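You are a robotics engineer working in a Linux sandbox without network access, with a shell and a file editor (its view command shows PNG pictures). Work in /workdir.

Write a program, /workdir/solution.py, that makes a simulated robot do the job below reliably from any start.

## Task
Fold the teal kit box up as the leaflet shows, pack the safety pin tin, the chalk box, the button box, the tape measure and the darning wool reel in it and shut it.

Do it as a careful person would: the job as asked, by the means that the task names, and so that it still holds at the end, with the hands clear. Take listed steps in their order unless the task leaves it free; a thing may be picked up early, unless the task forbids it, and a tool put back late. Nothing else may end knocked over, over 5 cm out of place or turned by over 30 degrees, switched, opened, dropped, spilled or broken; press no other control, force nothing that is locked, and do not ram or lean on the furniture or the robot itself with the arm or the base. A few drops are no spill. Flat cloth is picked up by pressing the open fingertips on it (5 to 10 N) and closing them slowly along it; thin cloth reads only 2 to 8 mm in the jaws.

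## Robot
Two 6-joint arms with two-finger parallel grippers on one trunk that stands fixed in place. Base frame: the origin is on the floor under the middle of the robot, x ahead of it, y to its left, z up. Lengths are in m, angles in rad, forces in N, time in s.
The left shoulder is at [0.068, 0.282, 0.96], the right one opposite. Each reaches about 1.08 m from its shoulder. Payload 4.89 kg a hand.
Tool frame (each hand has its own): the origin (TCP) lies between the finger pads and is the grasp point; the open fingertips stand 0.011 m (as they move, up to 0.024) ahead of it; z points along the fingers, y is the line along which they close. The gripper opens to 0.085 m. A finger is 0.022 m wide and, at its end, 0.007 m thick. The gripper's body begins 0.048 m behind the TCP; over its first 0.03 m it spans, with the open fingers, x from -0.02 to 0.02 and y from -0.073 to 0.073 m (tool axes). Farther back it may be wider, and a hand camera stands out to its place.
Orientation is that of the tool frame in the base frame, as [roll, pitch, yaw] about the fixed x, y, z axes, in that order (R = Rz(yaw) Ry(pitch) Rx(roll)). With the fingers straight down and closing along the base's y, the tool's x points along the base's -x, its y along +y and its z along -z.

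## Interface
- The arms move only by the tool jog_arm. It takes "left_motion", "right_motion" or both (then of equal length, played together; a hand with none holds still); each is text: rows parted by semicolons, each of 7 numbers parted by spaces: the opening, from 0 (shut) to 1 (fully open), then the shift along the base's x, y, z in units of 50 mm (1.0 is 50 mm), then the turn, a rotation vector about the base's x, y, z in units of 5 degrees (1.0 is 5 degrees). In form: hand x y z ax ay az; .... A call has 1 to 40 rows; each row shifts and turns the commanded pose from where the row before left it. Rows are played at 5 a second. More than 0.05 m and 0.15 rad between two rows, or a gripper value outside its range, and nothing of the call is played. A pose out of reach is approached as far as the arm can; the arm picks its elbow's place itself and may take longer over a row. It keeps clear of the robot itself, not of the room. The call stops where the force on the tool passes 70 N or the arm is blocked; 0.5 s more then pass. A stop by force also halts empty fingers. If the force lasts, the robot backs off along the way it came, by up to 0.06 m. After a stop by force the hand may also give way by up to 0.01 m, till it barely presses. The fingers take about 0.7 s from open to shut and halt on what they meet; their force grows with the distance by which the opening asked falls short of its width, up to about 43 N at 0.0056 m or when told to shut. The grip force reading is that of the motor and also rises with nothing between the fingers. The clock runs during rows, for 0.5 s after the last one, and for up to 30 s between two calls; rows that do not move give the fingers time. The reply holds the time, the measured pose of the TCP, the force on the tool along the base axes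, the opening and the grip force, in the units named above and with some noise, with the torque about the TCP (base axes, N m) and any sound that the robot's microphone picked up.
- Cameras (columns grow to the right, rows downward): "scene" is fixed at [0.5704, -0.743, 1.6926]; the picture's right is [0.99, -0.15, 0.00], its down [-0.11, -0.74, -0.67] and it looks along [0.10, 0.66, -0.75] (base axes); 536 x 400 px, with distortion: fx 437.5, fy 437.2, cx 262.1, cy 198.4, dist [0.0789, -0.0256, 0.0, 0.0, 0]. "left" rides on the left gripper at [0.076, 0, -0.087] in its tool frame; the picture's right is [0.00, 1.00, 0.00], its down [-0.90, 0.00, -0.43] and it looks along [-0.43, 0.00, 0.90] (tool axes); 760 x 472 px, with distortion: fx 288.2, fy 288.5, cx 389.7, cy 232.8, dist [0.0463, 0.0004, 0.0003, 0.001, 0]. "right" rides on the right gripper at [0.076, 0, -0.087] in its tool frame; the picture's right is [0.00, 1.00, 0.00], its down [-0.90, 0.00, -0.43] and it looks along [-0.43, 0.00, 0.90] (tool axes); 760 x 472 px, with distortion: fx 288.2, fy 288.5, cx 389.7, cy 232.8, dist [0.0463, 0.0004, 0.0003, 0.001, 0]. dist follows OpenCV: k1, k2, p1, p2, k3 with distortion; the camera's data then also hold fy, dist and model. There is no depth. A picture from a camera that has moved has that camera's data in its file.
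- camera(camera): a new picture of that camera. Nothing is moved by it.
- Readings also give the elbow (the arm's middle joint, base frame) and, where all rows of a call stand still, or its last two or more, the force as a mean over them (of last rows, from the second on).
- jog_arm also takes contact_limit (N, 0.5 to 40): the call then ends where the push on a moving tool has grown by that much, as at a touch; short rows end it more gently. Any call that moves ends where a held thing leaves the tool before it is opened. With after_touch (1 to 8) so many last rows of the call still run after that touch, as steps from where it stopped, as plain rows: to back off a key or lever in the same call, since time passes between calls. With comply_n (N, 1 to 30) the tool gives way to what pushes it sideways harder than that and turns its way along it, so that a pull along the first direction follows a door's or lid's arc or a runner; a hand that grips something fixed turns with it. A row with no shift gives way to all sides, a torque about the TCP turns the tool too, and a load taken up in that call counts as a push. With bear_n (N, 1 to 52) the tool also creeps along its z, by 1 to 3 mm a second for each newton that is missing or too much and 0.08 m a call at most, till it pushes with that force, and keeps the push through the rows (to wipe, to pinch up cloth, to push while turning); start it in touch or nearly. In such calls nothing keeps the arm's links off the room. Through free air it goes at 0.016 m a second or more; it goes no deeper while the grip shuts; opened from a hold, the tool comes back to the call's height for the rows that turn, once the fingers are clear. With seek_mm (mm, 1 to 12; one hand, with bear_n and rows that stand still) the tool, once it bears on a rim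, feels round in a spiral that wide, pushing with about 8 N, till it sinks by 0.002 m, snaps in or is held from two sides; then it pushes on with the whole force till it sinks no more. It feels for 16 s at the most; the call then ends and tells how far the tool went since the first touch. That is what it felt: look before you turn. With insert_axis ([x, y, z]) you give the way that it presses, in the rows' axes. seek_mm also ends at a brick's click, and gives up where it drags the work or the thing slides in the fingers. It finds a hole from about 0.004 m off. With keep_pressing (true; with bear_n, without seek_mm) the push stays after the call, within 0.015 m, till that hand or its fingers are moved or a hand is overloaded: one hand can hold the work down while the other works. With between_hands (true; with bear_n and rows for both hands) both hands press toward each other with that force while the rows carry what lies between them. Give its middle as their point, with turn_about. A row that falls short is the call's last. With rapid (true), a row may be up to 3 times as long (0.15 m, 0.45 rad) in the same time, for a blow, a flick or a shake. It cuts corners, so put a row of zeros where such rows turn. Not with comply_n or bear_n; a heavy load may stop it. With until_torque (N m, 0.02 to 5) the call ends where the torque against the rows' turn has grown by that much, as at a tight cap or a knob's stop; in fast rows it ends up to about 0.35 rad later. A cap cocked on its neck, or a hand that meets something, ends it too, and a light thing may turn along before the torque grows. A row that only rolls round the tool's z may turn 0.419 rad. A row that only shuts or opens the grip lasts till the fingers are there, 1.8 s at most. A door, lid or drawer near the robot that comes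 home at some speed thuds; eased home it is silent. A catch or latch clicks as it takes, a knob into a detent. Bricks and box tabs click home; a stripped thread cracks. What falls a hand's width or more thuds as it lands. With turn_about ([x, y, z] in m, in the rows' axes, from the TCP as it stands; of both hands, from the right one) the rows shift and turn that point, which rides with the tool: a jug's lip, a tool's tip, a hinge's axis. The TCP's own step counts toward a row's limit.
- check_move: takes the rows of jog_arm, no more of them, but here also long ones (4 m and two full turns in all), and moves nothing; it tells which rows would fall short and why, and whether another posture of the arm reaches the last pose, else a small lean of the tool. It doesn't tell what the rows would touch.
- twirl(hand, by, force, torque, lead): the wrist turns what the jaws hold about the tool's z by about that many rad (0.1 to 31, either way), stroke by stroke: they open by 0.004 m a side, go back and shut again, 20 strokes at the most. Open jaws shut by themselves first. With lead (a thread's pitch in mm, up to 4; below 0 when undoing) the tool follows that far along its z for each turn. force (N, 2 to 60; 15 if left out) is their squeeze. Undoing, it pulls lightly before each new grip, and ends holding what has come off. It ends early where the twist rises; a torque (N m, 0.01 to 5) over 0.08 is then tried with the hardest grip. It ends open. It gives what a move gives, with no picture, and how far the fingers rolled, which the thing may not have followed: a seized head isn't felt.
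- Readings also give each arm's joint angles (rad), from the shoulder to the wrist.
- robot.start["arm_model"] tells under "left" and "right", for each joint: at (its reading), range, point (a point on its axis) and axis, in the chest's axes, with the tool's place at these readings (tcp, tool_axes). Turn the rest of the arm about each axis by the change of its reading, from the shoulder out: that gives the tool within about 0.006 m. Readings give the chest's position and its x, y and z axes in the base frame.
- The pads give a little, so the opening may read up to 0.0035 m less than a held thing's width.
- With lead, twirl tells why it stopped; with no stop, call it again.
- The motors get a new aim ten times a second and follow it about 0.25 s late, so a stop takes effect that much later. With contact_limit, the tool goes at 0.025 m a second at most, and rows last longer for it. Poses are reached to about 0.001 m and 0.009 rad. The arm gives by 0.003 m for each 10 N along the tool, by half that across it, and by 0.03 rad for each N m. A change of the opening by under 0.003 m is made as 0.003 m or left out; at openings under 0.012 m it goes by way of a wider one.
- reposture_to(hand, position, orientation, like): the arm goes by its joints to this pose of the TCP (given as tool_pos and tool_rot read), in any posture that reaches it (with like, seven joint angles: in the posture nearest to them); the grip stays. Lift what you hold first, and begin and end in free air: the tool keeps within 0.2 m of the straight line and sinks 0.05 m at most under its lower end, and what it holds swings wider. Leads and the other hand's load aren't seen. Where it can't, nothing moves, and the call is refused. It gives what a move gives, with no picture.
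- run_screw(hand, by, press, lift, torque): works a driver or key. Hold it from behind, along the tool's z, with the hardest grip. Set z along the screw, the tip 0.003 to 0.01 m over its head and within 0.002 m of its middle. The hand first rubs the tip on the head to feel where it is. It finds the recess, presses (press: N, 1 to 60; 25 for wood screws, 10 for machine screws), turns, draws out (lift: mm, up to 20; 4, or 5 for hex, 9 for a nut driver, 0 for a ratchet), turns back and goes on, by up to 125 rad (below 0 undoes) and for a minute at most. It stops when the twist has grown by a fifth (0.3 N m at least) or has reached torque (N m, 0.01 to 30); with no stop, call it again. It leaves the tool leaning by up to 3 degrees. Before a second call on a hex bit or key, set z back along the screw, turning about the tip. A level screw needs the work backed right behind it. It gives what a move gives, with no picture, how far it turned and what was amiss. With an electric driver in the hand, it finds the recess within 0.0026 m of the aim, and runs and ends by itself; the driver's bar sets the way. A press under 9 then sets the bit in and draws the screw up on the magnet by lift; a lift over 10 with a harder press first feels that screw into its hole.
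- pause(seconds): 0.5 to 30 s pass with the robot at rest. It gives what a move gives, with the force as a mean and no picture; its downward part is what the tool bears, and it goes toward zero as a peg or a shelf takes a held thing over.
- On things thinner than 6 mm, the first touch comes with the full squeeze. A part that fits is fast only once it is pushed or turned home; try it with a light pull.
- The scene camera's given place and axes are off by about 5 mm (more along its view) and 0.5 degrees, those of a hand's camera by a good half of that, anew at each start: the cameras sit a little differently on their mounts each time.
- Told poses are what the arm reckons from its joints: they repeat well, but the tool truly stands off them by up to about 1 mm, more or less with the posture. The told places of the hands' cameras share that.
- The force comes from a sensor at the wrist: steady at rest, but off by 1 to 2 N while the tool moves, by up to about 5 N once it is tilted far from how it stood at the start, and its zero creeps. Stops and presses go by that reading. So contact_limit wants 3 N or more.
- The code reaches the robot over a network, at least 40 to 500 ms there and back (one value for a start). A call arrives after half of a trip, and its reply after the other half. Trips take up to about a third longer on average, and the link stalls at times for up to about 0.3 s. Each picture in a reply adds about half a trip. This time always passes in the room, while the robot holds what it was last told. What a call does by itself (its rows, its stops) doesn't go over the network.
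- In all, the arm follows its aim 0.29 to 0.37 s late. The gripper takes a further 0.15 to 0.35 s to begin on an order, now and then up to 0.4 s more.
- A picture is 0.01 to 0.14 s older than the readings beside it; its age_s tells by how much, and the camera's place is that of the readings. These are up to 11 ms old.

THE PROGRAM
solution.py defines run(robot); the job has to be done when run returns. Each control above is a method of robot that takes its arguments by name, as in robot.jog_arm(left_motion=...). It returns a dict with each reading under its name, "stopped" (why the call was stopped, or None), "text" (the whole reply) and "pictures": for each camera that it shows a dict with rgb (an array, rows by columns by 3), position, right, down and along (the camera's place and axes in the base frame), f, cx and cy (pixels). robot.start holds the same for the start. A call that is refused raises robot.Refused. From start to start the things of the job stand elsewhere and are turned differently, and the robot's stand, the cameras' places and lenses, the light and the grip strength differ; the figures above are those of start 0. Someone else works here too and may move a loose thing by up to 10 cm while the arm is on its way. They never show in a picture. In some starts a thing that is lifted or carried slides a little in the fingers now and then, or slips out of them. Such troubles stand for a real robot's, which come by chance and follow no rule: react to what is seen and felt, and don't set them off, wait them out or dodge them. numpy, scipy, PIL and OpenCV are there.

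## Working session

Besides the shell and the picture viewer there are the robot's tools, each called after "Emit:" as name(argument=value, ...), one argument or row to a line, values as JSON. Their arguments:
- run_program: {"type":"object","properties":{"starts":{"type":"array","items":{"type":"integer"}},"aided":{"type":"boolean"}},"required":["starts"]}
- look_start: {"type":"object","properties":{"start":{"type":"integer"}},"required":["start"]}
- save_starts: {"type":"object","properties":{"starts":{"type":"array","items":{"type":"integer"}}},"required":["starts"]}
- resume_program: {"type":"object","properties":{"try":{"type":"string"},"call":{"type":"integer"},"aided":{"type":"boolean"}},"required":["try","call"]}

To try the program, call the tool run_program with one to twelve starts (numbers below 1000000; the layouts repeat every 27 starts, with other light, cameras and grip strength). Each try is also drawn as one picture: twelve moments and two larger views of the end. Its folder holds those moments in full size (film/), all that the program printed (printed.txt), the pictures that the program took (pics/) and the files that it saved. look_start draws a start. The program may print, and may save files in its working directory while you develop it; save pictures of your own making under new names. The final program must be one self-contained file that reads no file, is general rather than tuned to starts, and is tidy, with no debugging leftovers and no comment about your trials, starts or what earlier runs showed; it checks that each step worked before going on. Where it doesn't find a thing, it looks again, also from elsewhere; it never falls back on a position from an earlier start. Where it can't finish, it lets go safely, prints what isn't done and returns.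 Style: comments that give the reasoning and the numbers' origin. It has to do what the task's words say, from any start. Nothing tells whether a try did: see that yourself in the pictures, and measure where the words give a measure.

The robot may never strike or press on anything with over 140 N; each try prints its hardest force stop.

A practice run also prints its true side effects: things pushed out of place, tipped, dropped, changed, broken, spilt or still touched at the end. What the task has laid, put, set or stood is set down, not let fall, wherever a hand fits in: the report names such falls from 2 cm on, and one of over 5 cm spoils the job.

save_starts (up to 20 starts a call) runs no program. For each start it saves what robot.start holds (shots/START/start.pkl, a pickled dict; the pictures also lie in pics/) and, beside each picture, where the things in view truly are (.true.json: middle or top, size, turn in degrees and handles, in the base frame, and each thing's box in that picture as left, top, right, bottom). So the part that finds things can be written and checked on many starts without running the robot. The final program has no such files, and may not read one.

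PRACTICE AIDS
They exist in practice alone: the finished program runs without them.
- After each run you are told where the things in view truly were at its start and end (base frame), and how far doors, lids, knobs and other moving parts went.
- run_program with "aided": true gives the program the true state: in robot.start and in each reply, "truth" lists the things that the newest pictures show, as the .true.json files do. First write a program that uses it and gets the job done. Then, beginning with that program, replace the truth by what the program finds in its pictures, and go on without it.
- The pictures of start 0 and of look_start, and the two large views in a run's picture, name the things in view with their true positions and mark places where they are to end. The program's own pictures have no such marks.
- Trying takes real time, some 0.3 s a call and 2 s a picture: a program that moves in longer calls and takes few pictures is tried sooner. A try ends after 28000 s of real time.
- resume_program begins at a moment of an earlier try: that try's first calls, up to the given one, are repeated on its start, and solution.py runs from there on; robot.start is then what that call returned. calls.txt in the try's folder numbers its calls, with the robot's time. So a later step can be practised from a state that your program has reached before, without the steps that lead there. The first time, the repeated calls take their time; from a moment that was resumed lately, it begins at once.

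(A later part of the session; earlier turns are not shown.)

```bash
cd /workdir && cat src/b_vision.py
```

```text
# ---------------------------------------------------------------- the blank
# The box's own axes: u away from the robot, v to the left (toward the front wall), w up
# from the board; the origin is under the middle of the floor. The sizes are those of the
# kit box, from crease to crease.
U, V, W = np.eye(3)
CARD = 0.003          # thickness; the creases lie at half of it
HALF = 0.0865         # half the floor
SIDE = 0.054          # height of a side
WALL = 0.054          # height of the front and back walls
RIDGE = 0.006         # width of the strip on top of the front wall
INNER = 0.052         # height of the inner wall
LID = 0.162           # length of the lid
LID_HALF = 0.082      # half its width
TUCK = 0.0453         # depth of its wings and its flap
EAR_HINGE = 0.0835    # half the length of a side


class Panel:
    """A stiff part of the blank. Lying flat, it reaches from its crease along `out`;
    its outline is given in mm as (distance from the crease, place along the crease)."""

    def __init__(self, parent, crease, out, outline, along=None):
        self.parent, self.out = parent, out
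        self.crease = crease + CARD / 2 * W
        along = np.abs(np.cross(out, W)) if along is None else along
        corners = self.crease + np.array(outline) / 1000 @ np.array([out, along])
        clockwise = np.cross(corners[1] - corners[0], corners[2] - corners[1])[2] < 0
        self.corners = corners[::-1] if clockwise else corners
        # Points on its rim and all over it, for keeping clear of it.
        rim = np.vstack([np.linspace(start, end, int(np.linalg.norm(end - start) / 0.005) + 2)
                         for start, end in zip(corners, np.roll(corners, -1, 0))])
        self.body = np.vstack([rim.mean(0) + part * (rim - rim.mean(0)) for part in (1, 0.7, 0.35)])


def strip(depth, half, end_half=None):
    """Outline of a panel that is alike on both sides of its middle."""
    depth, half, end_half = 1000 * depth, 1000 * half, 1000 * (end_half or half)
    return [(0, -half), (depth, -end_half), (depth, end_half), (0, half)]


def ear_name(su, sv):
    return "%s %s ear" % (SIDES[su], "front" if sv > 0 else "back")


SIDES = {1: "far", -1: "near"}
EAR = [(0, 4), (60.5, 4), (60.5, 41.8), (40.5, 52), (0, 52)]
WING = [(0, -5.5), (7, -7.5), (17.5, -13.3), (31.5, -29.3), (45, -54.5), (45, -138.7), (0, -156.7)]
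PANELS = {
    "floor": Panel(None, -HALF * V, V, strip(2 * HALF, HALF)),
    "front wall": Panel("floor", HALF * V, V, strip(WALL, 0.0885)),
    "ridge": Panel("front wall", (HALF + WALL) * V, V, strip(RIDGE, 0.0844)),
    "inner wall": Panel("ridge", (HALF + WALL + RIDGE) * V, V, strip(INNER, 0.0844, 0.0814)),
    **{SIDES[su] + " tab": Panel("inner wall", vec(su * 0.0485, HALF + WALL + RIDGE + INNER, 0), V,
                                 strip(0.0027, 0.0175)) for su in SIDES},
    "back wall": Panel("floor", -HALF * V, -V, strip(WALL, HALF)),
    "lid": Panel("back wall", -(HALF + WALL) * V, -V, strip(LID, LID_HALF)),
    "flap": Panel("lid", -(HALF + WALL + LID) * V, -V, strip(TUCK, 0.077, 0.066)),
    **{SIDES[su] + " side": Panel("floor", su * HALF * U, su * U, strip(SIDE, EAR_HINGE)) for su in SIDES},
    **{SIDES[su] + " wing": Panel("lid", vec(su * LID_HALF, -HALF - WALL, 0), su * U, WING) for su in SIDES},
    **{ear_name(su, sv): Panel(SIDES[su] + " side", vec(su * HALF, sv * EAR_HINGE, 0), sv * V, EAR, su * U)
       for su in SIDES for sv in (1, -1)},
}


class Box:
    """Where the box is and how far each crease is folded (degrees)."""

    def __init__(self, origin, yaw, angles=None):
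        self.origin, self.yaw, self.axes = np.array(origin, float), yaw, turn("z", yaw)
        self.angles = angles or dict.fromkeys(PANELS, 0.0)

    def folded(self, angles):
        return Box(self.origin, self.yaw, {**self.angles, **angles})

    def local(self, points):
        return (points - self.origin) @ self.axes

    def world(self, points):
        return self.origin + np.array(points, float) @ self.axes.T

    def frames(self):
        """For each panel the turn and shift that take it from the flat blank to its place."""
        frames = {None: (self.axes, self.origin)}
        for name, panel in PANELS.items():
            axes, shift = frames[panel.parent]
            spin = cv2.Rodrigues(np.cross(panel.out, W) * np.radians(self.angles[name]))[0]
            frames[name] = axes @ spin, shift + axes @ (panel.crease - spin @ panel.crease)
        del frames[None]
        return frames

    def body(self):
        """Points on all that stands up round the floor."""
        return np.vstack([PANELS[name].body @ axes.T + shift
                          for name, (axes, shift) in self.frames().items() if name != "floor"])

    def faces(self, eye):
        """For each panel the corners and the normal of the face that looks toward `eye`,
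        and the offset of that face from the panel's middle."""
        faces = {}
        for name, (axes, shift) in self.frames().items():
            corners = PANELS[name].corners @ axes.T + shift
            lift = np.copysign(CARD / 2, (eye - corners[0]) @ axes[:, 2])
            faces[name] = corners + lift * axes[:, 2], axes[:, 2], lift
        return faces


FLAT_FACES = Box(np.zeros(3), 0).faces(W)


# ---------------------------------------------------------------- pictures
class View:
    """A picture with its camera. `error` holds how the camera truly sits: its turn and
    shift on the mount (camera axes), and the shift of the whole hand (base axes)."""

    def __init__(self, camera, picture, error):
        self.camera = camera
        self.rgb = picture["rgb"].astype(np.float32)
        self.matrix = np.array([[picture["f"], 0, picture["cx"]],
                                [0, picture.get("fy", picture["f"]), picture["cy"]], [0, 0, 1]])
        self.dist = np.array(picture.get("dist", np.zeros(5)), float)
        told = np.array([picture[key] for key in ("right", "down", "along")]).T
        self.told = np.array(picture["position"]), Rotation.from_matrix(told).as_matrix()
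        self.correct(error)
        # The colour cast changes from picture to picture. Most dull pixels (board, gripper,
        # floor) are grey, and so tell it.
        smooth = cv2.GaussianBlur(self.rgb, (0, 0), 0.7)
        most, least = smooth.max(2), smooth.min(2)
        dull = smooth[(least > 0.72 * most) & (most > 25) & (most < 235)]
        if len(dull):
            smooth = smooth / np.median(dull / dull[:, 1:2], 0)
        self.hsv = cv2.cvtColor(smooth, cv2.COLOR_RGB2HSV)
        red, green, blue = smooth.transpose(2, 0, 1)
        # The card has green and blue alike and over twice its red, in light and in shade.
        self.teal = (green > 1.45 * red + 4) & (abs(blue - green) < 0.2 * green + 2)
        self.tealness = (green + blue) / 2 - red
        self.hidden = np.zeros(red.shape, np.uint8)

    def correct(self, error):
        place, axes = self.told
        self.eye, self.axes = place + axes @ error[3:6] + error[6:], axes @ cv2.Rodrigues(error[:3])[0]

    def project(self, points):
        seen = (points - self.eye) @ self.axes
        x, y = np.moveaxis(seen[..., :2] / np.maximum(seen[..., 2:], 0.01), -1, 0)
        k1, k2, p1, p2, k3 = self.dist
        r2 = np.minimum(x * x + y * y, 4)
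        gain = 1 + r2 * (k1 + r2 * (k2 + r2 * k3))
        bent = np.stack([x * gain + 2 * p1 * x * y + p2 * (r2 + 2 * x * x),
                         y * gain + 2 * p2 * x * y + p1 * (r2 + 2 * y * y)], -1)
        return bent * np.diag(self.matrix)[:2] + self.matrix[:2, 2]

    def rays(self, pixels):
        flat = cv2.undistortPoints(np.array(pixels, float).reshape(-1, 1, 2), self.matrix, self.dist)[:, 0]
        return np.c_[flat, np.ones(len(flat))] @ self.axes.T

    def on_level(self, pixel, height):
        ray = self.rays(pixel)[0]
        return self.eye + ray * (height - self.eye[2]) / ray[2]

    def holds(self, pixels, margin=3):
        return np.all((pixels > margin) & (pixels < vec(*self.rgb.shape[1::-1]) - 1 - margin), -1)

    def hide(self, points):
        """Marks the part of the picture that a body with these points on it may cover."""
        points = points[(points - self.eye) @ self.axes[:, 2] > 0.02]
        if len(points):
            cv2.fillConvexPoly(self.hidden, cv2.convexHull(self.project(points).astype(np.int32)), 1)

    def clear(self, pixels):
        return self.holds(pixels, 6) & (self.read(self.hidden, pixels) == 0)

    @staticmethod
    def read(layer, pixels):
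        return map_coordinates(layer, [pixels[..., 1], pixels[..., 0]], np.float32, order=1, mode="nearest")


def first_hit(faces, eye, rays):
    """For each ray the number of the nearest face that it meets, or -1."""
    nearest, hit = np.full(len(rays), np.inf), np.full(len(rays), -1)
    for number, (corners, normal, _) in enumerate(faces.values()):
        reach = (corners[0] - eye) @ normal / (rays @ normal + 1e-12)
        inward = np.cross(normal, np.roll(corners, -1, 0) - corners)
        inside = np.all((eye + reach[:, None] * rays) @ inward.T >= np.sum(corners * inward, 1), 1)
        closer = inside & (reach > 0) & (reach < nearest)
        nearest[closer], hit[closer] = reach[closer], number
    return hit


class Edges:
    """Points on the panels' rims at which a picture should change from teal to another
    colour: to the background, or to the card's brown cut edge."""

    def __init__(self, view, box, names=PANELS, spacing=0.005):
        self.view = view
        faces, frames = box.faces(view.eye), box.frames()
        rows = []
        for name in names:
            panel, (axes, shift), lift = PANELS[name], frames[name], faces[name][2]
            for start, end in zip(panel.corners, np.roll(panel.corners, -1, 0)):
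                length = np.linalg.norm(end - start)
                along = (end - start) / length
                flat = start + np.arange(0.003, length - 0.002, spacing)[:, None] * along
                # A rim is a cut edge unless the next panel joins it there.
                cut = first_hit(FLAT_FACES, W, flat + 0.001 * np.cross(along, W) - W) < 0
                flat = flat + lift * W
                points = flat @ axes.T + shift
                pixels = view.project(points)
                tangent = view.project(points + 0.001 * axes @ along) - pixels
                normal = tangent[:, ::-1] * (1, -1) / (np.linalg.norm(tangent, axis=1)[:, None] + 1e-9)
                outward = view.project(points + 0.001 * axes @ np.cross(along, W)) - pixels
                normal *= np.sign(np.sum(normal * outward, 1))[:, None]
                brown = np.sum((view.project(points - 2 * lift * axes[:, 2]) - pixels) * normal, 1) * cut
                rows.append(np.c_[np.full(len(flat), list(PANELS).index(name)), flat, pixels, normal, brown])
        rows = np.vstack(rows)
        rows = rows[view.clear(rows[:, 4:6])]
        if len(rows):
            inner, near, far = (first_hit(faces, view.eye, view.rays(rows[:, 4:6] + step * rows[:, 6:8]))
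                                for step in (-2, 1.5, 4))
            seen = first_hit(faces, view.eye, view.rays(rows[:, 4:6] - 0.3 * rows[:, 6:8])) == rows[:, 0]
            rows = rows[seen & (inner >= 0) & ((rows[:, 8] > 2) | (near < 0) & (far < 0))]
        self.panel, self.flat = rows[:, 0].astype(int), rows[:, 1:4]
        self.pixels, self.normals = rows[:, 4:6], rows[:, 6:8]

    def match(self, reach):
        """Looks up to `reach` pixels across each rim for the nearest such change.
        Returns which points have one, and keeps how far off it is."""
        steps = np.arange(-reach - 2, reach + 2.1, 0.5)
        across = self.pixels[:, None] + steps[:, None] * self.normals[:, None]
        sideways = self.normals[:, None, ::-1] * (1, -1)
        tealness = sum(self.view.read(self.view.tealness, across + k * sideways) for k in (-1.5, 0, 1.5)) / 3
        teal = self.view.read(self.view.teal, across)
        inside, outside = tealness[:, :-8], tealness[:, 8:]
        fall = tealness[:, 3:-5] - tealness[:, 5:-3]
        good = (teal[:, :-8] > 0.5) & (np.minimum(outside, tealness[:, 6:-2]) < 0.4 * inside) & (fall > 3)
        good &= fall >= maximum_filter1d(fall, 5, axis=1)
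        best = np.argmax(good / (1 + abs(steps[4:-4])), 1)
        row = np.arange(len(best))
        before, peak, after = (tealness[row, best + 3 + k] - tealness[row, best + 5 + k] for k in (-1, 0, 1))
        self.offsets = steps[best + 4] + 0.25 * np.clip((after - before) / (2 * peak - before - after + 1e-6), -1, 1)
        self.found = good[row, best]
        return self.found

    def misses(self, frames):
        """How many pixels the model's rims lie outside the matched ones."""
        axes, shifts = (np.array(part)[self.panel] for part in zip(*frames.values()))
        pixels = self.view.project(np.einsum("nij,nj->ni", axes, self.flat) + shifts)
        return (np.sum((pixels - self.pixels) * self.normals, 1) - self.offsets)[self.found]


def match_edges(views, box, reach, names=PANELS):
    edges = [Edges(view, box, names) for view in views]
    for part in edges:
        part.match(reach)
    return edges


def agreement(views, box, names=PANELS):
    """How many rim points are seen where the model has them, and how many should be."""
    found = np.concatenate([part.found for part in match_edges(views, box, 2, names)])
    return found.sum(), len(found)


def fit_edges(views, build, spreads, reaches):
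    """Finds the changes, scaled by their usual sizes (`spreads`), for which the rims of
    `build(changes)` lie best on those in the pictures. Stray matches count for little."""
    changes = np.zeros(len(spreads))
    for reach in reaches:
        edges = match_edges(views, build(changes * spreads), reach)

        def costs(changes):
            frames = build(changes * spreads).frames()
            misses = np.concatenate([part.misses(frames) for part in edges]) / (reach / 4)
            return np.r_[np.sign(misses) * np.sqrt(np.log1p(misses ** 2)) * reach / 8, changes]

        changes = least_squares(costs, changes, max_nfev=12).x
    return changes * spreads


def fit_box(views, box, loose=(), reaches=(8, 4, 2)):
    """The box's place and turn, and the angles of the `loose` creases."""
    def build(changes):
        angles = {name: box.angles[name] + change for name, change in zip(loose, changes[3:])}
        return Box(box.origin + (*changes[:2], 0), box.yaw + changes[2], {**box.angles, **angles})

    return build(fit_edges(views, build, vec(0.01, 0.01, 3, *[6] * len(loose)), reaches))


def scan_crease(views, box, name, angles):
    """Tries a crease at all these angles; returns the box with the one that fits best."""
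    moved = [name]
    for other, panel in PANELS.items():
        if panel.parent in moved:
            moved.append(other)

    def score(angle):
        found, wanted = agreement(views, box.folded({name: angle}), moved)
        return found - 0.3 * (wanted - found)

    return box.folded({name: max(angles, key=score)})


def seek_box(views, box, any_height=False):
    """Shifts and turns the model till it covers the most teal and the least of anything
    else. Coarse, but it reaches as far as the two overlap. Returns the box and its score."""
    votes = []
    for view in views:
        pixels = np.dstack(np.meshgrid(*[np.arange(0, size, 4) for size in view.teal.shape[::-1]]))
        votes.append(np.where(view.teal[::4, ::4], 1, -1) * view.clear(pixels))

    def score(box):
        total = 0
        for view, vote in zip(views, votes):
            covered = np.zeros(vote.shape, np.uint8)
            for corners, _, _ in box.faces(view.eye).values():
                cv2.fillConvexPoly(covered, np.round(view.project(corners) * 4).astype(np.int32), 1, shift=4)
            total += vote[covered > 0].sum()
        return total

    ray = (box.origin - views[0].eye) / np.linalg.norm(box.origin - views[0].eye)
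    moves = [(U, 0), (V, 0), (0 * U, 250)] + [(ray, 0)] * any_height
    best = score(box)
    for step in (0.032, 0.016, 0.008, 0.004, 0.002):
        while True:
            tried = [Box(box.origin + sign * step * shift, box.yaw + sign * step * spin, box.angles)
                     for shift, spin in moves for sign in (1, -1)]
            scores = [score(other) for other in tried]
            if max(scores) <= best:
                break
            box, best = tried[np.argmax(scores)], max(scores)
    return box, best


def find_blank(views):
    """Looks for the flat blank with no idea of its place: tries the biggest teal patch of
    each picture at the heights of a work top. Returns None if nothing has its outline."""
    found = []
    for view in views:
        count, _, stats, middles = cv2.connectedComponentsWithStats(view.teal.astype(np.uint8))
        if count > 1:
            middle = middles[1 + np.argmax(stats[1:, cv2.CC_STAT_AREA])]
            guesses = [Box(view.on_level(middle, height) + 0.06 * V, 0) for height in (0.78, 0.93)]
            others = [other for other in views if other is not view]
            found += [seek_box([view] + others, guess, any_height=True) for guess in guesses]
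    if not found:
        return None
    box = max(found, key=lambda pair: pair[1])[0]
    for view in views:
        seen, wanted = agreement([view], fit_box([view], box))
        if seen > max(80, 0.4 * wanted):
            return box
    return None


# ---------------------------------------------------------------- the things to pack
RING = np.array([(np.cos(a), np.sin(a)) for a in np.arange(24) * np.pi / 12])


class Item:
    """A thing to pack. Lengths are in mm: `size` (long, short, high), `band` (how far down
    from its top its colour goes) and `slot` (its place in the box, where its long side lies
    along u or, if `turned`, along v). `hues` (degrees) and `saturation` (least) give its
    colour; without them it is white."""

    def __init__(self, name, size, band, slot, turned=False, hues=None, saturation=None):
        self.name, self.hues, self.saturation = name, hues, saturation
        self.half, self.slot, self.turned = vec(*size) / 2000, vec(*slot, 0) / 1000, turned
        self.round = size[0] == size[1]
        rim = (RING if self.round else np.sign(RING[3::6])) * self.half[:2]
        self.outline = np.vstack([np.c_[rim, np.full(len(rim), self.half[2] - down)] for down in (0, band / 1000)])
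        # Points all over it, for keeping clear of it.
        rim = RING if self.round else grid(*[np.linspace(-1, 1, 11)] * 2)
        self.body = np.vstack([np.c_[rim * part, np.full(len(rim), up)]
                               for part, up in ((0.5, 1), (1, 1), (1, 0), (1, -1))]) * self.half

    def masks(self, view):
        hue, saturation, value = view.hsv.transpose(2, 0, 1)
        if self.hues is None:
            return [(saturation < 0.22) & (value > least) for least in (85, 115, 150, 190)]
        coloured = ((hue - self.hues[0]) % 360 < self.hues[1] - self.hues[0]) & (value > 30)
        return [coloured & (saturation > self.saturation + more) for more in (0, 0.1)]

    def sightings(self, view):
        """For each patch of its colour: the view, and how far it reaches in 24 directions."""
        for mask in self.masks(view):
            mask = cv2.morphologyEx(mask.astype(np.uint8), cv2.MORPH_OPEN, np.ones((3, 3)))
            for contour in cv2.findContours(mask, cv2.RETR_EXTERNAL, cv2.CHAIN_APPROX_SIMPLE)[0]:
                if cv2.contourArea(contour) > max(60, 0.6 * cv2.contourArea(cv2.convexHull(contour))):
                    yield view, (contour[:, 0] @ RING.T).max(0) + 0.4


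class Lie:
    """How an item lies: its middle and axes, and by what part of its size that misses the pictures."""

    def __init__(self, item, middle, axes, misfit=0.0):
        self.item, self.middle, self.axes, self.misfit = item, middle, axes, misfit

    @property
    def tilt(self):
        return np.degrees(np.arccos(min(abs(self.axes[2, 2]), 1)))

    @property
    def body(self):
        return self.middle + self.item.body @ self.axes.T


def fit_item(guess, sightings, rise=1e-4, tilt=0.1):
    """Lays an item's outline on its patches. `rise` (m) and `tilt` (degrees) tell by how
    much its height and slope may differ from the guess."""
    spreads = vec(0.05, 0.05, rise, *np.radians((tilt, tilt, 90)))

    def build(changes):
        changes = changes * spreads
        return Lie(guess.item, guess.middle + changes[:3], cv2.Rodrigues(changes[3:])[0] @ guess.axes)

    def misses(lie):
        points = lie.middle + lie.item.outline @ lie.axes.T
        return np.concatenate([(view.project(points) @ RING.T).max(0) - reach for view, reach in sightings])

    lie = build(least_squares(lambda changes: np.r_[misses(build(changes)), changes], np.zeros(6),
                              loss="soft_l1", x_scale=[0.1, 0.1, 1, 1, 1, 0.1], max_nfev=25).x)
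    size = np.mean([reach.mean() for _, reach in sightings])
    lie.misfit = np.sqrt(np.mean(misses(lie) ** 2)) / size
    return lie


def spot_item(item, view, level, near, within):
    """The patch that fits an item best if it lies flat on a level, no farther than `within`
    from `near`. Returns how it lies and the sighting, or None."""
    found = []
    for sighting in item.sightings(view):
        reach = sighting[1]
        middle = view.on_level(reach @ RING / 12, level + item.half[2])
        size = view.matrix[0, 0] * item.half[0] / ((middle - view.eye) @ view.axes[:, 2])
        if np.linalg.norm((middle - near)[:2]) < within and 0.5 * size < reach.mean() < 2 * size:
            found += [(fit_item(Lie(item, middle, turn("z", yaw)), [sighting]), sighting)
                      for yaw in ((0,) if item.round else (0, 60, 120))]
    return min(found, key=lambda pair: pair[0].misfit, default=None)


# The first three lie in a row from the front wall to the back, the round ones left and
# right of the middle one: so each leaves room for the fingers that set down the next.
ITEMS = [
    Item("safety pin tin", (60, 40, 18), 6, (0, 46.5), hues=(-20, 12), saturation=0.5),
    Item("chalk box", (54, 44, 17), 17, (-3, -4), turned=True, hues=(205, 245), saturation=0.38),
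    Item("button box", (60, 34, 18), 18, (0, -51.5), hues=(13, 33), saturation=0.6),
    Item("tape measure", (50, 50, 18), 17, (48, -4), turned=True, hues=(34, 62), saturation=0.56),
    Item("darning wool reel", (44, 44, 20), 1, (-51, -4), turned=True),
]
```

Emit:
run_program(
  starts=[0,1,2,22,15],
  aided=true,
)

```text
start 0: the program crashed; ended at 321 s after 126 calls; force stops 1, the hardest at 79 N; side effects: none; picture: runs/041_start0/film.png
truly, at the start (base frame, m): teal kit box middle [0.715, 0.031, 0.91], turned 180.0 degrees; safety pin tin middle [0.715, 0.325, 0.918], turned -86.0 degrees; teal kit box inside top [0.715, 0.03, 0.912], turned 180.0 degrees; chalk box middle [0.63, 0.325, 0.917], turned -93.0 degrees; button box middle [0.67, -0.405, 0.918], turned -85.0 degrees; tape measure middle [0.8, 0.325, 0.918], turned -90.0 degrees; darning wool reel middle [0.77, -0.405, 0.919], turned -90.0 degrees; teal kit box right lid wing middle [0.612, -0.193, 0.91], turned to 0.0 degrees (shut 90.0, open 0.0); teal kit box right back ear middle [0.602, -0.081, 0.91], turned to 0.0 degrees (shut 90.0, open 0.0); teal kit box lid middle [0.715, -0.19, 0.91], turned to 0.0 degrees (shut 90.0, open 0.0); teal kit box back wall middle [0.715, -0.082, 0.91], turned to -0.0 degrees (shut 90.0, open 0.0); teal kit box right side middle [0.602, 0.031, 0.91], turned to -0.0 degrees (shut 90.0, open 0.0); teal kit box right front ear middle [0.602, 0.144, 0.91], turned to -0.0 degrees (shut 90.0, open 0.0); black project board middle [0.715, -0.04, 0.904], turned -90.0 degrees; teal kit box lid flap middle [0.715, -0.293, 0.91], turned to 0.0 degrees (shut 90.0, open 0.0); teal kit box inner wall middle [0.715, 0.204, 0.91], turned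 to -0.0 degrees (shut 90.0, open 0.0)
truly, at the end (base frame, m): teal kit box middle [0.674, 0.028, 0.91], turned -180.0 degrees; safety pin tin middle [0.716, 0.325, 0.918], turned -86.0 degrees; teal kit box inside top [0.674, 0.026, 0.912], turned -180.0 degrees; chalk box middle [0.631, 0.325, 0.917], turned -93.0 degrees; button box middle [0.671, -0.405, 0.918], turned -85.0 degrees; tape measure middle [0.801, 0.325, 0.918], turned -90.0 degrees; darning wool reel middle [0.771, -0.405, 0.919], turned -90.0 degrees; teal kit box wall top middle [0.674, 0.111, 0.963], turned to 91.0 degrees (shut 90.0, open 0.0); teal kit box front wall middle [0.674, 0.115, 0.937], turned to 89.5 degrees (shut 90.0, open 0.0); teal kit box inner wall middle [0.674, 0.108, 0.937], turned to 88.2 degrees (shut 90.0, open 0.0); teal kit box right front ear middle [0.617, 0.111, 0.937], turned to 89.6 degrees (shut 90.0, open 0.0); teal kit box lid flap middle [0.675, -0.23, 1.062], turned to 57.9 degrees (shut 90.0, open 0.0); teal kit box lid middle [0.675, -0.166, 0.991], turned to -0.2 degrees (shut 90.0, open 0.0); teal kit box right side middle [0.588, 0.028, 0.937], turned to 89.3 degrees (shut 90.0, open 0.0); teal kit box left side middle [0.761, 0.028, 0.937], turned to 89.2 degrees (shut 90.0, open 0.0); teal kit box left lid wing middle [0.759, -0.157, 1.01], turned to 85.0 degrees (shut 90.0, open 0.0)
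truly, parts that move: teal kit box right lid wing turns from 90 (shut) to 0 (open) degrees: 0 at the start, 0 to 145.2 on the way, 83.3 at the end; teal kit box right back ear turns from 90 (shut) to 0 (open) degrees: 0 at the start, -37.7 to 146.5 on the way, 85.2 at the end; teal kit box lid turns from 90 (shut) to 0 (open) degrees: 0 at the start, -0.2 to 9.5 on the way, -0.2 at the end; teal kit box back wall turns from 90 (shut) to 0 (open) degrees: -0 at the start, -0.1 to 90.5 on the way, 37.6 at the end; teal kit box right side turns from 90 (shut) to 0 (open) degrees: -0 at the start, -0 to 149.3 on the way, 89.3 at the end; teal kit box right front ear turns from 90 (shut) to 0 (open) degrees: -0 at the start, -37.7 to 149.7 on the way, 89.6 at the end; teal kit box lid flap turns from 90 (shut) to 0 (open) degrees: 0 at the start, 0 to 103.3 on the way, 57.9 at the end; teal kit box inner wall turns from 90 (shut) to 0 (open) degrees: -0 at the start, -0 to 118.7 on the way, 88.2 at the end
c15 t22 survey z0.9090 (714,31,-0.2) err(-1.4,-0.4,-0.2)
left hand would fall short: row 1 (row 1: joint 3 at its end (1 is at the shoulder); short by 0.352 m and 0.0 rad; no clear posture reaches the last pose from here) | every row is in reach
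c22 t33 368/376 (668,30,-0.4) err(-1.5,-1.2,-0.4)
c33 t60 428/441 (669,30,-0.1) err(-1.4,-1.3,-0.1) fs 88/? ffe -24/-24 fbe -25/-24
c45 t92 408/474 (671,30,0.3) err(-1.4,-1.1,-0.7) ns 85/? nfe -17/-16 nbe -16/-16
c55 t125 402/429 (671,30,0.4) err(-1.1,-0.9,-0.6) fbe 82/83 nbe 83/84 fs 88/? ns 85/?
c65 t159 370/437 (671,30,0.6) err(-1.1,-1.1,-0.4) ffe 83/83 nfe 84/84 fs 89/? ns 86/?
c82 t203 341/397 (670,27,0.4) err(-1.5,-0.9,-0.6) fw 90/90 r 52/91 iw 41/88 fs 90/? ns 84/?
clicks 2
c114 t278 317/398 (672,27,0.4) err(-0.9,-1.1,-0.6) f 58/? fw 85/? nw 88/83
c125 t313 286/359 (674,27,-0.0) err(-0.2,-1.0,-0.0) bw 38/? l -1/? f 58/58
== call 125 open
== call 126 end
Traceback (most recent call last):
  File "solution.py", line 1105, in run
    try: dev(t)
         ~~~^^^
  File "solution.py", line 1120, in dev
    j.shut()
    ~~~~~~^^
  File "solution.py", line 1022, in shut
    arms.go([self.aside(brace, vec(0, 0.03, 0.07)), self.aside(brace, 0.01 * V), brace],
    ~~~~~~~^^^^^^^^^^^^^^^^^^^^^^^^^^^^^^^^^^^^^^^^^^^^^^^^^^^^^^^^^^^^^^^^^^^^^^^^^^^^^
  File "solution.py", line 166, in go
    raise Failed(stopped)
<run_path>.Failed: stopped in row 12 (right hand): the force on the tool passed its limit at 79 N (the readings are from after the stop); the commanded pose is now the measured one

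start 1: the program crashed; ended at 397 s after 143 calls; force stops 0; side effects: none; picture: runs/041_start1/film.png
truly, at the start (base frame, m): teal kit box middle [0.765, -0.018, 0.91], turned 180.0 degrees; safety pin tin middle [0.765, 0.275, 0.918], turned -86.0 degrees; teal kit box inside top [0.765, -0.02, 0.912], turned 180.0 degrees; chalk box middle [0.68, 0.275, 0.917], turned -93.0 degrees; button box middle [0.72, -0.455, 0.918], turned -85.0 degrees; tape measure middle [0.85, 0.275, 0.918], turned -90.0 degrees; darning wool reel middle [0.82, -0.455, 0.919], turned -90.0 degrees; teal kit box right front ear middle [0.652, 0.094, 0.91], turned to -0.0 degrees (shut 90.0, open 0.0); teal kit box right lid wing middle [0.662, -0.243, 0.91], turned to 0.0 degrees (shut 90.0, open 0.0); teal kit box right back ear middle [0.652, -0.131, 0.91], turned to 0.0 degrees (shut 90.0, open 0.0); teal kit box inner wall middle [0.765, 0.154, 0.91], turned to -0.0 degrees (shut 90.0, open 0.0); teal kit box wall top middle [0.765, 0.125, 0.91], turned to -0.0 degrees (shut 90.0, open 0.0); teal kit box right side middle [0.652, -0.018, 0.91], turned to -0.0 degrees (shut 90.0, open 0.0); teal kit box front wall middle [0.765, 0.095, 0.91], turned to -0.0 degrees (shut 90.0, open 0.0); teal kit box lid middle [0.765, -0.24, 0.91], turned to 0.0 degrees (shut 90.0, open 0.0); teal kit box lid flap middle [0.765, -0.343, 0.91], turned to 0.0 degrees (shut 90.0, open 0.0)
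truly, at the end (base frame, m): teal kit box middle [0.727, -0.027, 0.91], turned -179.0 degrees; safety pin tin middle [0.766, 0.275, 0.918], turned -86.0 degrees; teal kit box inside top [0.727, -0.029, 0.912], turned -179.0 degrees; chalk box middle [0.681, 0.275, 0.917], turned -93.0 degrees; button box middle [0.718, -0.453, 0.918], turned -92.0 degrees; tape measure middle [0.851, 0.275, 0.918], turned -90.0 degrees; darning wool reel middle [0.821, -0.455, 0.919], turned -90.0 degrees; teal kit box right lid wing middle [0.626, -0.117, 1.04], turned to 17.9 degrees (shut 90.0, open 0.0); teal kit box lid flap middle [0.727, -0.085, 1.124], turned to 60.6 degrees (shut 90.0, open 0.0); teal kit box lid middle [0.728, -0.122, 1.038], turned to 38.6 degrees (shut 90.0, open 0.0); teal kit box inner wall middle [0.725, 0.097, 0.968], turned to 32.2 degrees (shut 90.0, open 0.0); teal kit box right front ear middle [0.66, 0.059, 0.944], turned to 82.1 degrees (shut 90.0, open 0.0); teal kit box wall top middle [0.725, 0.106, 0.941], turned to 50.4 degrees (shut 90.0, open 0.0); teal kit box right back ear middle [0.662, -0.106, 0.944], turned to 100.7 degrees (shut 90.0, open 0.0); teal kit box left lid wing middle [0.829, -0.112, 1.04], turned to 21.8 degrees (shut 90.0, open 0.0); teal kit box back wall middle [0.728, -0.126, 0.934], turned to 62.5 degrees (shut 90.0, open 0.0)
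truly, parts that move: teal kit box right front ear turns from 90 (shut) to 0 (open) degrees: -0 at the start, -45.3 to 146.1 on the way, 82.1 at the end; teal kit box right lid wing turns from 90 (shut) to 0 (open) degrees: 0 at the start, 0 to 145.9 on the way, 17.9 at the end; teal kit box right back ear turns from 90 (shut) to 0 (open) degrees: 0 at the start, -45.2 to 163 on the way, 100.7 at the end; teal kit box inner wall turns from 90 (shut) to 0 (open) degrees: -0 at the start, -0 to 63.5 on the way, 32.2 at the end; teal kit box wall top turns from 90 (shut) to 0 (open) degrees: -0 at the start, -0 to 99.2 on the way, 50.4 at the end; teal kit box right side turns from 90 (shut) to 0 (open) degrees: -0 at the start, -0 to 151.2 on the way, 84.8 at the end; teal kit box front wall turns from 90 (shut) to 0 (open) degrees: -0 at the start, -0 to 90.7 on the way, 30 at the end; teal kit box lid turns from 90 (shut) to 0 (open) degrees: 0 at the start, -0.4 to 69 on the way, 38.6 at the end
c15 t26 survey z0.9094 (764,-18,-0.1) err(-0.8,-0.4,-0.1)
left hand would fall short: row 1 (row 1: joint 3 at its end (1 is at the shoulder); short by 0.425 m and 0.0 rad; no clear posture reaches the last pose from here) | every row is in reach
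c22 t38 354/374 (720,-19,-0.1) err(-1.1,-0.0,-0.1)
c34 t70 406/431 (720,-19,0.3) err(-1.1,-0.0,0.3) fs 88/? ffe -24/-24 fbe -23/-24
c46 t104 397/494 (723,-19,0.9) err(-0.4,0.0,-0.1) ns 86/? nfe -21/-20 nbe -20/-20
c56 t140 403/422 (723,-19,1.0) err(-1.3,0.3,-0.0) fbe 83/84 nbe 83/84 fs 88/? ns 86/?
c66 t177 388/405 (723,-19,1.1) err(-1.2,0.2,0.1) ffe 83/84 nfe 82/82 fs 88/? ns 86/?
c87 t235 290/377 (723,-18,1.0) err(-0.7,0.3,0.0) fw 51/51 r 70/57 iw 100/36 fs 89/? ns 85/?
clicks 0
c118 t314 262/387 (725,-18,1.1) err(-0.5,-0.7,0.1) f 60/? fw 86/? nw 90/85
c129 t351 305/382 (726,-19,0.8) err(-0.4,-1.3,-0.2) bw 40/? l -2/? f 59/59
== call 129 open
c140 t388 28/363 NOFIT (726,-19,0.8) err(-1.4,7.7,-0.2) bw 88/62 l 92/39
c143 t396 87/420 NOFIT (726,-19,0.8) err(-1.4,7.7,-0.2) bw 88/62 l 92/39
== call 143 end
Traceback (most recent call last):
  File "solution.py", line 1105, in run
    try: dev(t)
         ~~~^^^
  File "solution.py", line 1120, in dev
    j.shut()
    ~~~~~~^^
  File "solution.py", line 1050, in shut
    self.look({"back wall": range(30, 95, 4), "lid": range(0, 96, 4)},
    ~~~~~~~~~^^^^^^^^^^^^^^^^^^^^^^^^^^^^^^^^^^^^^^^^^^^^^^^^^^^^^^^^^
  File "solution.py", line 764, in look
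    raise Failed("the box was not made out")
<run_path>.Failed: the box was not made out

start 2: the program crashed; ended at 224 s after 90 calls; force stops 0; side effects: kit box front is still touched; kit box inner is still touched; picture: runs/041_start2/film.png
truly, at the start (base frame, m): teal kit box middle [0.765, 0.132, 0.91], turned 180.0 degrees; safety pin tin middle [0.765, 0.425, 0.918], turned -86.0 degrees; teal kit box inside top [0.765, 0.13, 0.912], turned 180.0 degrees; chalk box middle [0.68, 0.425, 0.917], turned -93.0 degrees; button box middle [0.72, -0.305, 0.918], turned -85.0 degrees; tape measure middle [0.85, 0.425, 0.918], turned -90.0 degrees; darning wool reel middle [0.82, -0.305, 0.919], turned -90.0 degrees; teal kit box right lid wing middle [0.662, -0.093, 0.91], turned to 0.0 degrees (shut 90.0, open 0.0); teal kit box right back ear middle [0.652, 0.019, 0.91], turned to 0.0 degrees (shut 90.0, open 0.0); teal kit box lid flap middle [0.765, -0.193, 0.91], turned to 0.0 degrees (shut 90.0, open 0.0); teal kit box lid middle [0.765, -0.09, 0.91], turned to 0.0 degrees (shut 90.0, open 0.0); teal kit box right front ear middle [0.652, 0.244, 0.91], turned to -0.0 degrees (shut 90.0, open 0.0); teal kit box right side middle [0.652, 0.132, 0.91], turned to -0.0 degrees (shut 90.0, open 0.0); teal kit box back wall middle [0.765, 0.018, 0.91], turned to -0.0 degrees (shut 90.0, open 0.0); black project board middle [0.765, 0.06, 0.904], turned -90.0 degrees; teal kit box wall top middle [0.765, 0.275, 0.91], turned to -0.0 degrees (shut 90.0, open 0.0)
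truly, at the end (base frame, m): teal kit box middle [0.608, 0.189, 1.03], turned -177.0 degrees; safety pin tin middle [0.766, 0.425, 0.918], turned -86.0 degrees; teal kit box inside top [0.608, 0.188, 1.031], turned -177.0 degrees; chalk box middle [0.681, 0.425, 0.917], turned -93.0 degrees; button box middle [0.721, -0.305, 0.918], turned -85.0 degrees; tape measure middle [0.851, 0.425, 0.918], turned -90.0 degrees; darning wool reel middle [0.821, -0.305, 0.919], turned -90.0 degrees; teal kit box wall top middle [0.602, 0.263, 1.098], turned to 36.3 degrees (shut 90.0, open 0.0); teal kit box inner wall middle [0.603, 0.259, 1.075], turned to 128.6 degrees (shut 90.0, open 0.0); teal kit box front wall middle [0.602, 0.27, 1.07], turned to 90.4 degrees (shut 90.0, open 0.0); teal kit box left side middle [0.694, 0.19, 1.058], turned to 89.5 degrees (shut 90.0, open 0.0); teal kit box lid middle [0.62, -0.028, 0.989], turned to -0.7 degrees (shut 90.0, open 0.0); teal kit box left lid wing middle [0.723, -0.026, 0.991], turned to 0.0 degrees (shut 90.0, open 0.0); teal kit box left back ear middle [0.67, 0.103, 1.044], turned to 83.0 degrees (shut 90.0, open 0.0); teal kit box back wall middle [0.614, 0.078, 1.011], turned to -1.9 degrees (shut 90.0, open 0.0); teal kit box lid flap middle [0.626, -0.129, 0.969], turned to 0.5 degrees (shut 90.0, open 0.0)
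truly, parts that move: teal kit box right lid wing turns from 90 (shut) to 0 (open) degrees: 0 at the start, 0 to 0 on the way, 0 at the end; teal kit box right back ear turns from 90 (shut) to 0 (open) degrees: 0 at the start, -51.3 to 143.9 on the way, 82.1 at the end; teal kit box lid flap turns from 90 (shut) to 0 (open) degrees: 0 at the start, 0 to 0.5 on the way, 0.5 at the end; teal kit box lid turns from 90 (shut) to 0 (open) degrees: 0 at the start, -0.7 to 0 on the way, -0.7 at the end; teal kit box right front ear turns from 90 (shut) to 0 (open) degrees: -0 at the start, -51.3 to 167.9 on the way, 89.9 at the end; teal kit box right side turns from 90 (shut) to 0 (open) degrees: -0 at the start, -0 to 152.8 on the way, 89.6 at the end; teal kit box back wall turns from 90 (shut) to 0 (open) degrees: -0 at the start, -1.9 to 0.1 on the way, -1.9 at the end; teal kit box wall top turns from 90 (shut) to 0 (open) degrees: -0 at the start, -0 to 77.8 on the way, 36.3 at the end
c15 t23 survey z0.9096 (766,131,-0.0) err(1.0,-1.0,-0.0)
left hand would fall short: row 1 (row 1: joint 3 at its end (1 is at the shoulder); short by 0.379 m and 0.0 rad; no clear posture reaches the last pose from here) | every row is in reach
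c22 t34 367/373 (724,131,-0.1) err(1.7,-1.1,-0.1)
c34 t63 375/383 (723,131,0.4) err(1.2,-0.7,0.4) fs 86/? ffe -13/-13 fbe -13/-13
c45 t93 376/447 (725,131,0.6) err(0.9,-0.8,-0.4) ns 87/? nfe -24/-23 nbe -24/-23
c55 t128 348/444 (726,132,0.8) err(0.7,-1.2,-0.2) fbe 83/84 nbe 81/82 fs 86/? ns 87/?
c65 t162 305/363 (723,129,3.1) err(1.4,-0.8,0.1) ffe 84/84 nfe -1/98 fs 86/? ns 88/?
c87 t216 26/407 NOFIT (723,129,3.1) err(65.4,-62.8,0.1) fw 90/90 r 90/36 iw 90/128 fs 86/89 ns 88/90
c90 t224 22/488 NOFIT (723,129,3.1) err(115.4,-59.8,0.1) fw 90/90 r 90/36 iw 90/129 fs 86/90 ns 88/90
== call 90 end
Traceback (most recent call last):
  File "solution.py", line 1105, in run
    try: dev(t)
         ~~~^^^
  File "solution.py", line 1118, in dev
    j.roll_front(); print('clicks',a.clicks)
    ~~~~~~~~~~~~^^
  File "solution.py", line 949, in roll_front
    self.look({"front wall": range(0, 100, 5), "ridge": range(0, 100, 10), "inner wall": range(0, 130, 10)},
    ~~~~~~~~~^^^^^^^^^^^^^^^^^^^^^^^^^^^^^^^^^^^^^^^^^^^^^^^^^^^^^^^^^^^^^^^^^^^^^^^^^^^^^^^^^^^^^^^^^^^^^^^
  File "solution.py", line 764, in look
    raise Failed("the box was not made out")
<run_path>.Failed: the box was not made out

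start 22: the program crashed; ended at 413 s after 143 calls; force stops 0; side effects: none; picture: runs/041_start22/film.png
truly, at the start (base frame, m): teal kit box middle [0.815, 0.082, 0.91], turned 180.0 degrees; safety pin tin middle [0.815, 0.375, 0.918], turned -86.0 degrees; teal kit box inside top [0.815, 0.08, 0.912], turned 180.0 degrees; chalk box middle [0.73, 0.375, 0.917], turned -93.0 degrees; button box middle [0.77, -0.355, 0.918], turned -85.0 degrees; tape measure middle [0.9, 0.375, 0.918], turned -90.0 degrees; darning wool reel middle [0.87, -0.355, 0.919], turned -90.0 degrees; teal kit box right lid wing middle [0.712, -0.143, 0.91], turned to 0.0 degrees (shut 90.0, open 0.0); teal kit box right back ear middle [0.702, -0.031, 0.91], turned to 0.0 degrees (shut 90.0, open 0.0); teal kit box right front ear middle [0.702, 0.194, 0.91], turned to -0.0 degrees (shut 90.0, open 0.0); teal kit box right side middle [0.702, 0.082, 0.91], turned to -0.0 degrees (shut 90.0, open 0.0)
truly, at the end (base frame, m): teal kit box middle [0.752, 0.096, 0.91], turned -177.0 degrees; safety pin tin middle [0.817, 0.375, 0.918], turned -86.0 degrees; teal kit box inside top [0.752, 0.094, 0.912], turned -177.0 degrees; chalk box middle [0.732, 0.375, 0.917], turned -93.0 degrees; button box middle [0.772, -0.357, 0.918], turned -85.0 degrees; tape measure middle [0.902, 0.375, 0.918], turned -90.0 degrees; darning wool reel middle [0.871, -0.355, 0.919], turned -90.0 degrees; teal kit box right lid wing middle [0.656, -0.004, 1.039], turned to 13.2 degrees (shut 90.0, open 0.0); teal kit box lid flap middle [0.756, 0.03, 1.127], turned to 51.9 degrees (shut 90.0, open 0.0); teal kit box lid middle [0.758, -0.003, 1.037], turned to 40.1 degrees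 (shut 90.0, open 0.0); teal kit box inner wall middle [0.746, 0.209, 0.968], turned to 36.9 degrees (shut 90.0, open 0.0); teal kit box wall top middle [0.745, 0.226, 0.944], turned to 57.5 degrees (shut 90.0, open 0.0); teal kit box right front ear middle [0.684, 0.178, 0.943], turned to 84.7 degrees (shut 90.0, open 0.0); teal kit box right back ear middle [0.693, 0.015, 0.942], turned to 100.7 degrees (shut 90.0, open 0.0); teal kit box left lid wing middle [0.859, 0.008, 1.039], turned to 13.8 degrees (shut 90.0, open 0.0); teal kit box back wall middle [0.758, -0.004, 0.934], turned to 59.7 degrees (shut 90.0, open 0.0)
truly, parts that move: teal kit box right lid wing turns from 90 (shut) to 0 (open) degrees: 0 at the start, 0 to 145.5 on the way, 13.2 at the end; teal kit box right back ear turns from 90 (shut) to 0 (open) degrees: 0 at the start, -45.1 to 160.7 on the way, 100.7 at the end; teal kit box right front ear turns from 90 (shut) to 0 (open) degrees: -0 at the start, -45.2 to 146.9 on the way, 84.7 at the end; teal kit box right side turns from 90 (shut) to 0 (open) degrees: -0 at the start, -0.1 to 151.1 on the way, 85.6 at the end; teal kit box lid turns from 90 (shut) to 0 (open) degrees: 0 at the start, -0.3 to 72 on the way, 40.1 at the end; teal kit box front wall turns from 90 (shut) to 0 (open) degrees: -0 at the start, -0 to 90.8 on the way, 34.5 at the end; teal kit box wall top turns from 90 (shut) to 0 (open) degrees: -0 at the start, -0 to 99.2 on the way, 57.5 at the end; teal kit box inner wall turns from 90 (shut) to 0 (open) degrees: -0 at the start, -0 to 63.9 on the way, 36.9 at the end
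c15 t27 survey z0.9101 (815,81,-0.2) err(0.3,-1.3,-0.2)
left hand would fall short: row 1 (row 1: joint 3 at its end (1 is at the shoulder); short by 0.442 m and 0.0 rad; no clear posture reaches the last pose from here) | every row is in reach
c22 t40 357/370 (772,80,-0.4) err(0.6,-1.0,-0.4)
c34 t72 389/399 (771,80,0.1) err(0.1,-0.9,0.1) fs 87/? ffe -18/-17 fbe -17/-17
c46 t107 371/472 (773,80,0.4) err(0.0,-0.9,-0.6) ns 87/? nfe -21/-20 nbe -20/-20
c56 t145 358/422 (773,80,0.5) err(0.2,-0.8,-0.5) fbe 84/84 nbe 84/85 fs 88/? ns 87/?
c66 t182 387/405 (774,80,0.4) err(0.1,-0.9,-0.6) ffe 84/85 nfe 84/85 fs 88/? ns 85/?
c86 t240 368/384 (749,101,3.2) err(0.5,-1.6,-0.8) fw 50/51 r 89/57 iw -1/37 fs 88/? ns 88/?
clicks 0
c117 t324 254/400 (751,102,3.3) err(0.1,-1.3,-0.7) f 59/? fw 87/? nw 90/85
c128 t364 339/458 (753,102,3.1) err(0.5,-0.7,0.1) bw 38/? l -0/? f 58/58
== call 128 open
c140 t403 24/236 NOFIT (753,102,3.1) err(0.5,6.3,0.1) bw 88/60 l 92/40
c143 t412 40/426 NOFIT (753,102,3.1) err(0.5,6.3,0.1) bw 88/60 l 92/40
== call 143 end
Traceback (most recent call last):
  File "solution.py", line 1105, in run
    try: dev(t)
         ~~~^^^
  File "solution.py", line 1120, in dev
    j.shut()
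    ~~~~~~^^
  File "solution.py", line 1050, in shut
    self.look({"back wall": range(30, 95, 4), "lid": range(0, 96, 4)},
    ~~~~~~~~~^^^^^^^^^^^^^^^^^^^^^^^^^^^^^^^^^^^^^^^^^^^^^^^^^^^^^^^^^
  File "solution.py", line 764, in look
    raise Failed("the box was not made out")
<run_path>.Failed: the box was not made out

start 15: the program crashed; ended at 334 s after 129 calls; force stops 1, the hardest at 70 N; side effects: mk buttons is still touched; picture: runs/041_start15/film.png
truly, at the start (base frame, m): teal kit box middle [0.71, 0.046, 0.91], turned -180.0 degrees; safety pin tin middle [0.71, 0.339, 0.918], turned -86.0 degrees; teal kit box inside top [0.71, 0.044, 0.912], turned -180.0 degrees; chalk box middle [0.625, 0.339, 0.917], turned -93.0 degrees; button box middle [0.666, -0.391, 0.918], turned -85.0 degrees; tape measure middle [0.795, 0.339, 0.918], turned -90.0 degrees; darning wool reel middle [0.766, -0.391, 0.919], turned -90.0 degrees; teal kit box right lid wing middle [0.608, -0.179, 0.91], turned to 0.0 degrees (shut 90.0, open 0.0); teal kit box right back ear middle [0.598, -0.067, 0.91], turned to 0.0 degrees (shut 90.0, open 0.0); teal kit box lid middle [0.711, -0.175, 0.91], turned to 0.0 degrees (shut 90.0, open 0.0); teal kit box back wall middle [0.711, -0.067, 0.91], turned to -0.0 degrees (shut 90.0, open 0.0); teal kit box right side middle [0.597, 0.046, 0.91], turned to -0.0 degrees (shut 90.0, open 0.0); black project board middle [0.711, -0.026, 0.904], turned -90.0 degrees; teal kit box lid flap middle [0.711, -0.279, 0.91], turned to 0.0 degrees (shut 90.0, open 0.0); teal kit box left lid wing middle [0.813, -0.179, 0.91], turned to 0.0 degrees (shut 90.0, open 0.0); teal kit box left back ear middle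 [0.824, -0.066, 0.91], turned to 0.0 degrees (shut 90.0, open 0.0)
truly, at the end (base frame, m): teal kit box middle [0.671, 0.05, 0.91], turned -179.0 degrees; safety pin tin middle [0.712, 0.34, 0.918], turned -86.0 degrees; teal kit box inside top [0.671, 0.049, 0.912], turned -179.0 degrees; chalk box middle [0.627, 0.34, 0.917], turned -93.0 degrees; button box middle [0.667, -0.391, 0.918], turned -85.0 degrees; tape measure middle [0.797, 0.34, 0.918], turned -90.0 degrees; teal kit box inner wall middle [0.668, 0.149, 0.973], turned to 36.0 degrees (shut 90.0, open 0.0); teal kit box wall top middle [0.668, 0.171, 0.954], turned to 56.9 degrees (shut 90.0, open 0.0); teal kit box front wall middle [0.668, 0.154, 0.931], turned to 49.2 degrees (shut 90.0, open 0.0); teal kit box right front ear middle [0.609, 0.136, 0.939], turned to 82.8 degrees (shut 90.0, open 0.0); teal kit box left front ear middle [0.728, 0.139, 0.939], turned to 83.0 degrees (shut 90.0, open 0.0); teal kit box lid flap middle [0.677, -0.204, 1.064], turned to 59.3 degrees (shut 90.0, open 0.0); teal kit box lid middle [0.675, -0.143, 0.993], turned to -0.2 degrees (shut 90.0, open 0.0); teal kit box right side middle [0.582, 0.048, 0.937], turned to 84.9 degrees (shut 90.0, open 0.0); teal kit box left side middle [0.759, 0.053, 0.937], turned to 85.1 degrees (shut 90.0, open 0.0); teal kit box left lid wing middle [0.759, -0.131, 1.011], turned to 83.9 degrees (shut 90.0, open 0.0)
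truly, parts that move: teal kit box right lid wing turns from 90 (shut) to 0 (open) degrees: 0 at the start, 0 to 148.5 on the way, 85.4 at the end; teal kit box right back ear turns from 90 (shut) to 0 (open) degrees: 0 at the start, -59.6 to 146 on the way, 83.6 at the end; teal kit box lid turns from 90 (shut) to 0 (open) degrees: 0 at the start, -0.2 to 12.3 on the way, -0.2 at the end; teal kit box back wall turns from 90 (shut) to 0 (open) degrees: -0 at the start, -0.1 to 90.5 on the way, 38 at the end; teal kit box right side turns from 90 (shut) to 0 (open) degrees: -0 at the start, -0 to 155.3 on the way, 84.9 at the end; teal kit box lid flap turns from 90 (shut) to 0 (open) degrees: 0 at the start, 0 to 105.2 on the way, 59.3 at the end; teal kit box left lid wing turns from 90 (shut) to 0 (open) degrees: 0 at the start, 0 to 145.8 on the way, 83.9 at the end; teal kit box left back ear turns from 90 (shut) to 0 (open) degrees: 0 at the start, -52.7 to 146.9 on the way, 84.3 at the end
c15 t22 survey z0.9095 (711,47,0.1) err(1.1,0.8,0.1)
left hand would fall short: row 1 (row 1: joint 3 at its end (1 is at the shoulder); short by 0.346 m and 0.0 rad; no clear posture reaches the last pose from here) | every row is in reach
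c22 t34 374/381 (667,46,0.4) err(0.5,0.9,0.4)
c34 t64 435/443 (667,46,0.8) err(1.1,1.0,-0.2) fs 88/? ffe -24/-24 fbe -24/-24
c46 t95 383/425 (669,46,1.0) err(1.0,1.3,0.0) ns 88/? nfe -30/-29 nbe -29/-29
c56 t129 370/436 (669,46,1.1) err(1.1,1.2,0.1) fbe 83/84 nbe 82/84 fs 87/? ns 88/?
c66 t162 342/406 (670,46,1.1) err(0.7,1.1,0.1) ffe 82/82 nfe 82/83 fs 89/? ns 85/?
c87 t216 285/391 (669,51,1.5) err(0.8,0.3,0.5) fw 51/50 r 69/57 iw 120/36 fs 89/? ns 86/?
clicks 0
c117 t290 248/377 (670,51,1.4) err(0.4,0.5,0.4) f 62/? fw 84/? nw 86/85
c128 t325 310/384 (671,49,1.6) err(-0.4,-1.0,0.6) bw 41/? l -3/? f 59/59
== call 128 open
== call 129 end
Traceback (most recent call last):
  File "solution.py", line 1105, in run
    try: dev(t)
         ~~~^^^
  File "solution.py", line 1120, in dev
    j.shut()
    ~~~~~~^^
  File "solution.py", line 1022, in shut
    arms.go([self.aside(brace, vec(0, 0.03, 0.07)), self.aside(brace, 0.01 * V), brace],
    ~~~~~~~^^^^^^^^^^^^^^^^^^^^^^^^^^^^^^^^^^^^^^^^^^^^^^^^^^^^^^^^^^^^^^^^^^^^^^^^^^^^^
  File "solution.py", line 166, in go
    raise Failed(stopped)
<run_path>.Failed: stopped in row 12 (right hand): the force on the tool passed its limit at 70 N (the readings are from after the stop); the commanded pose is now the measured one
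```

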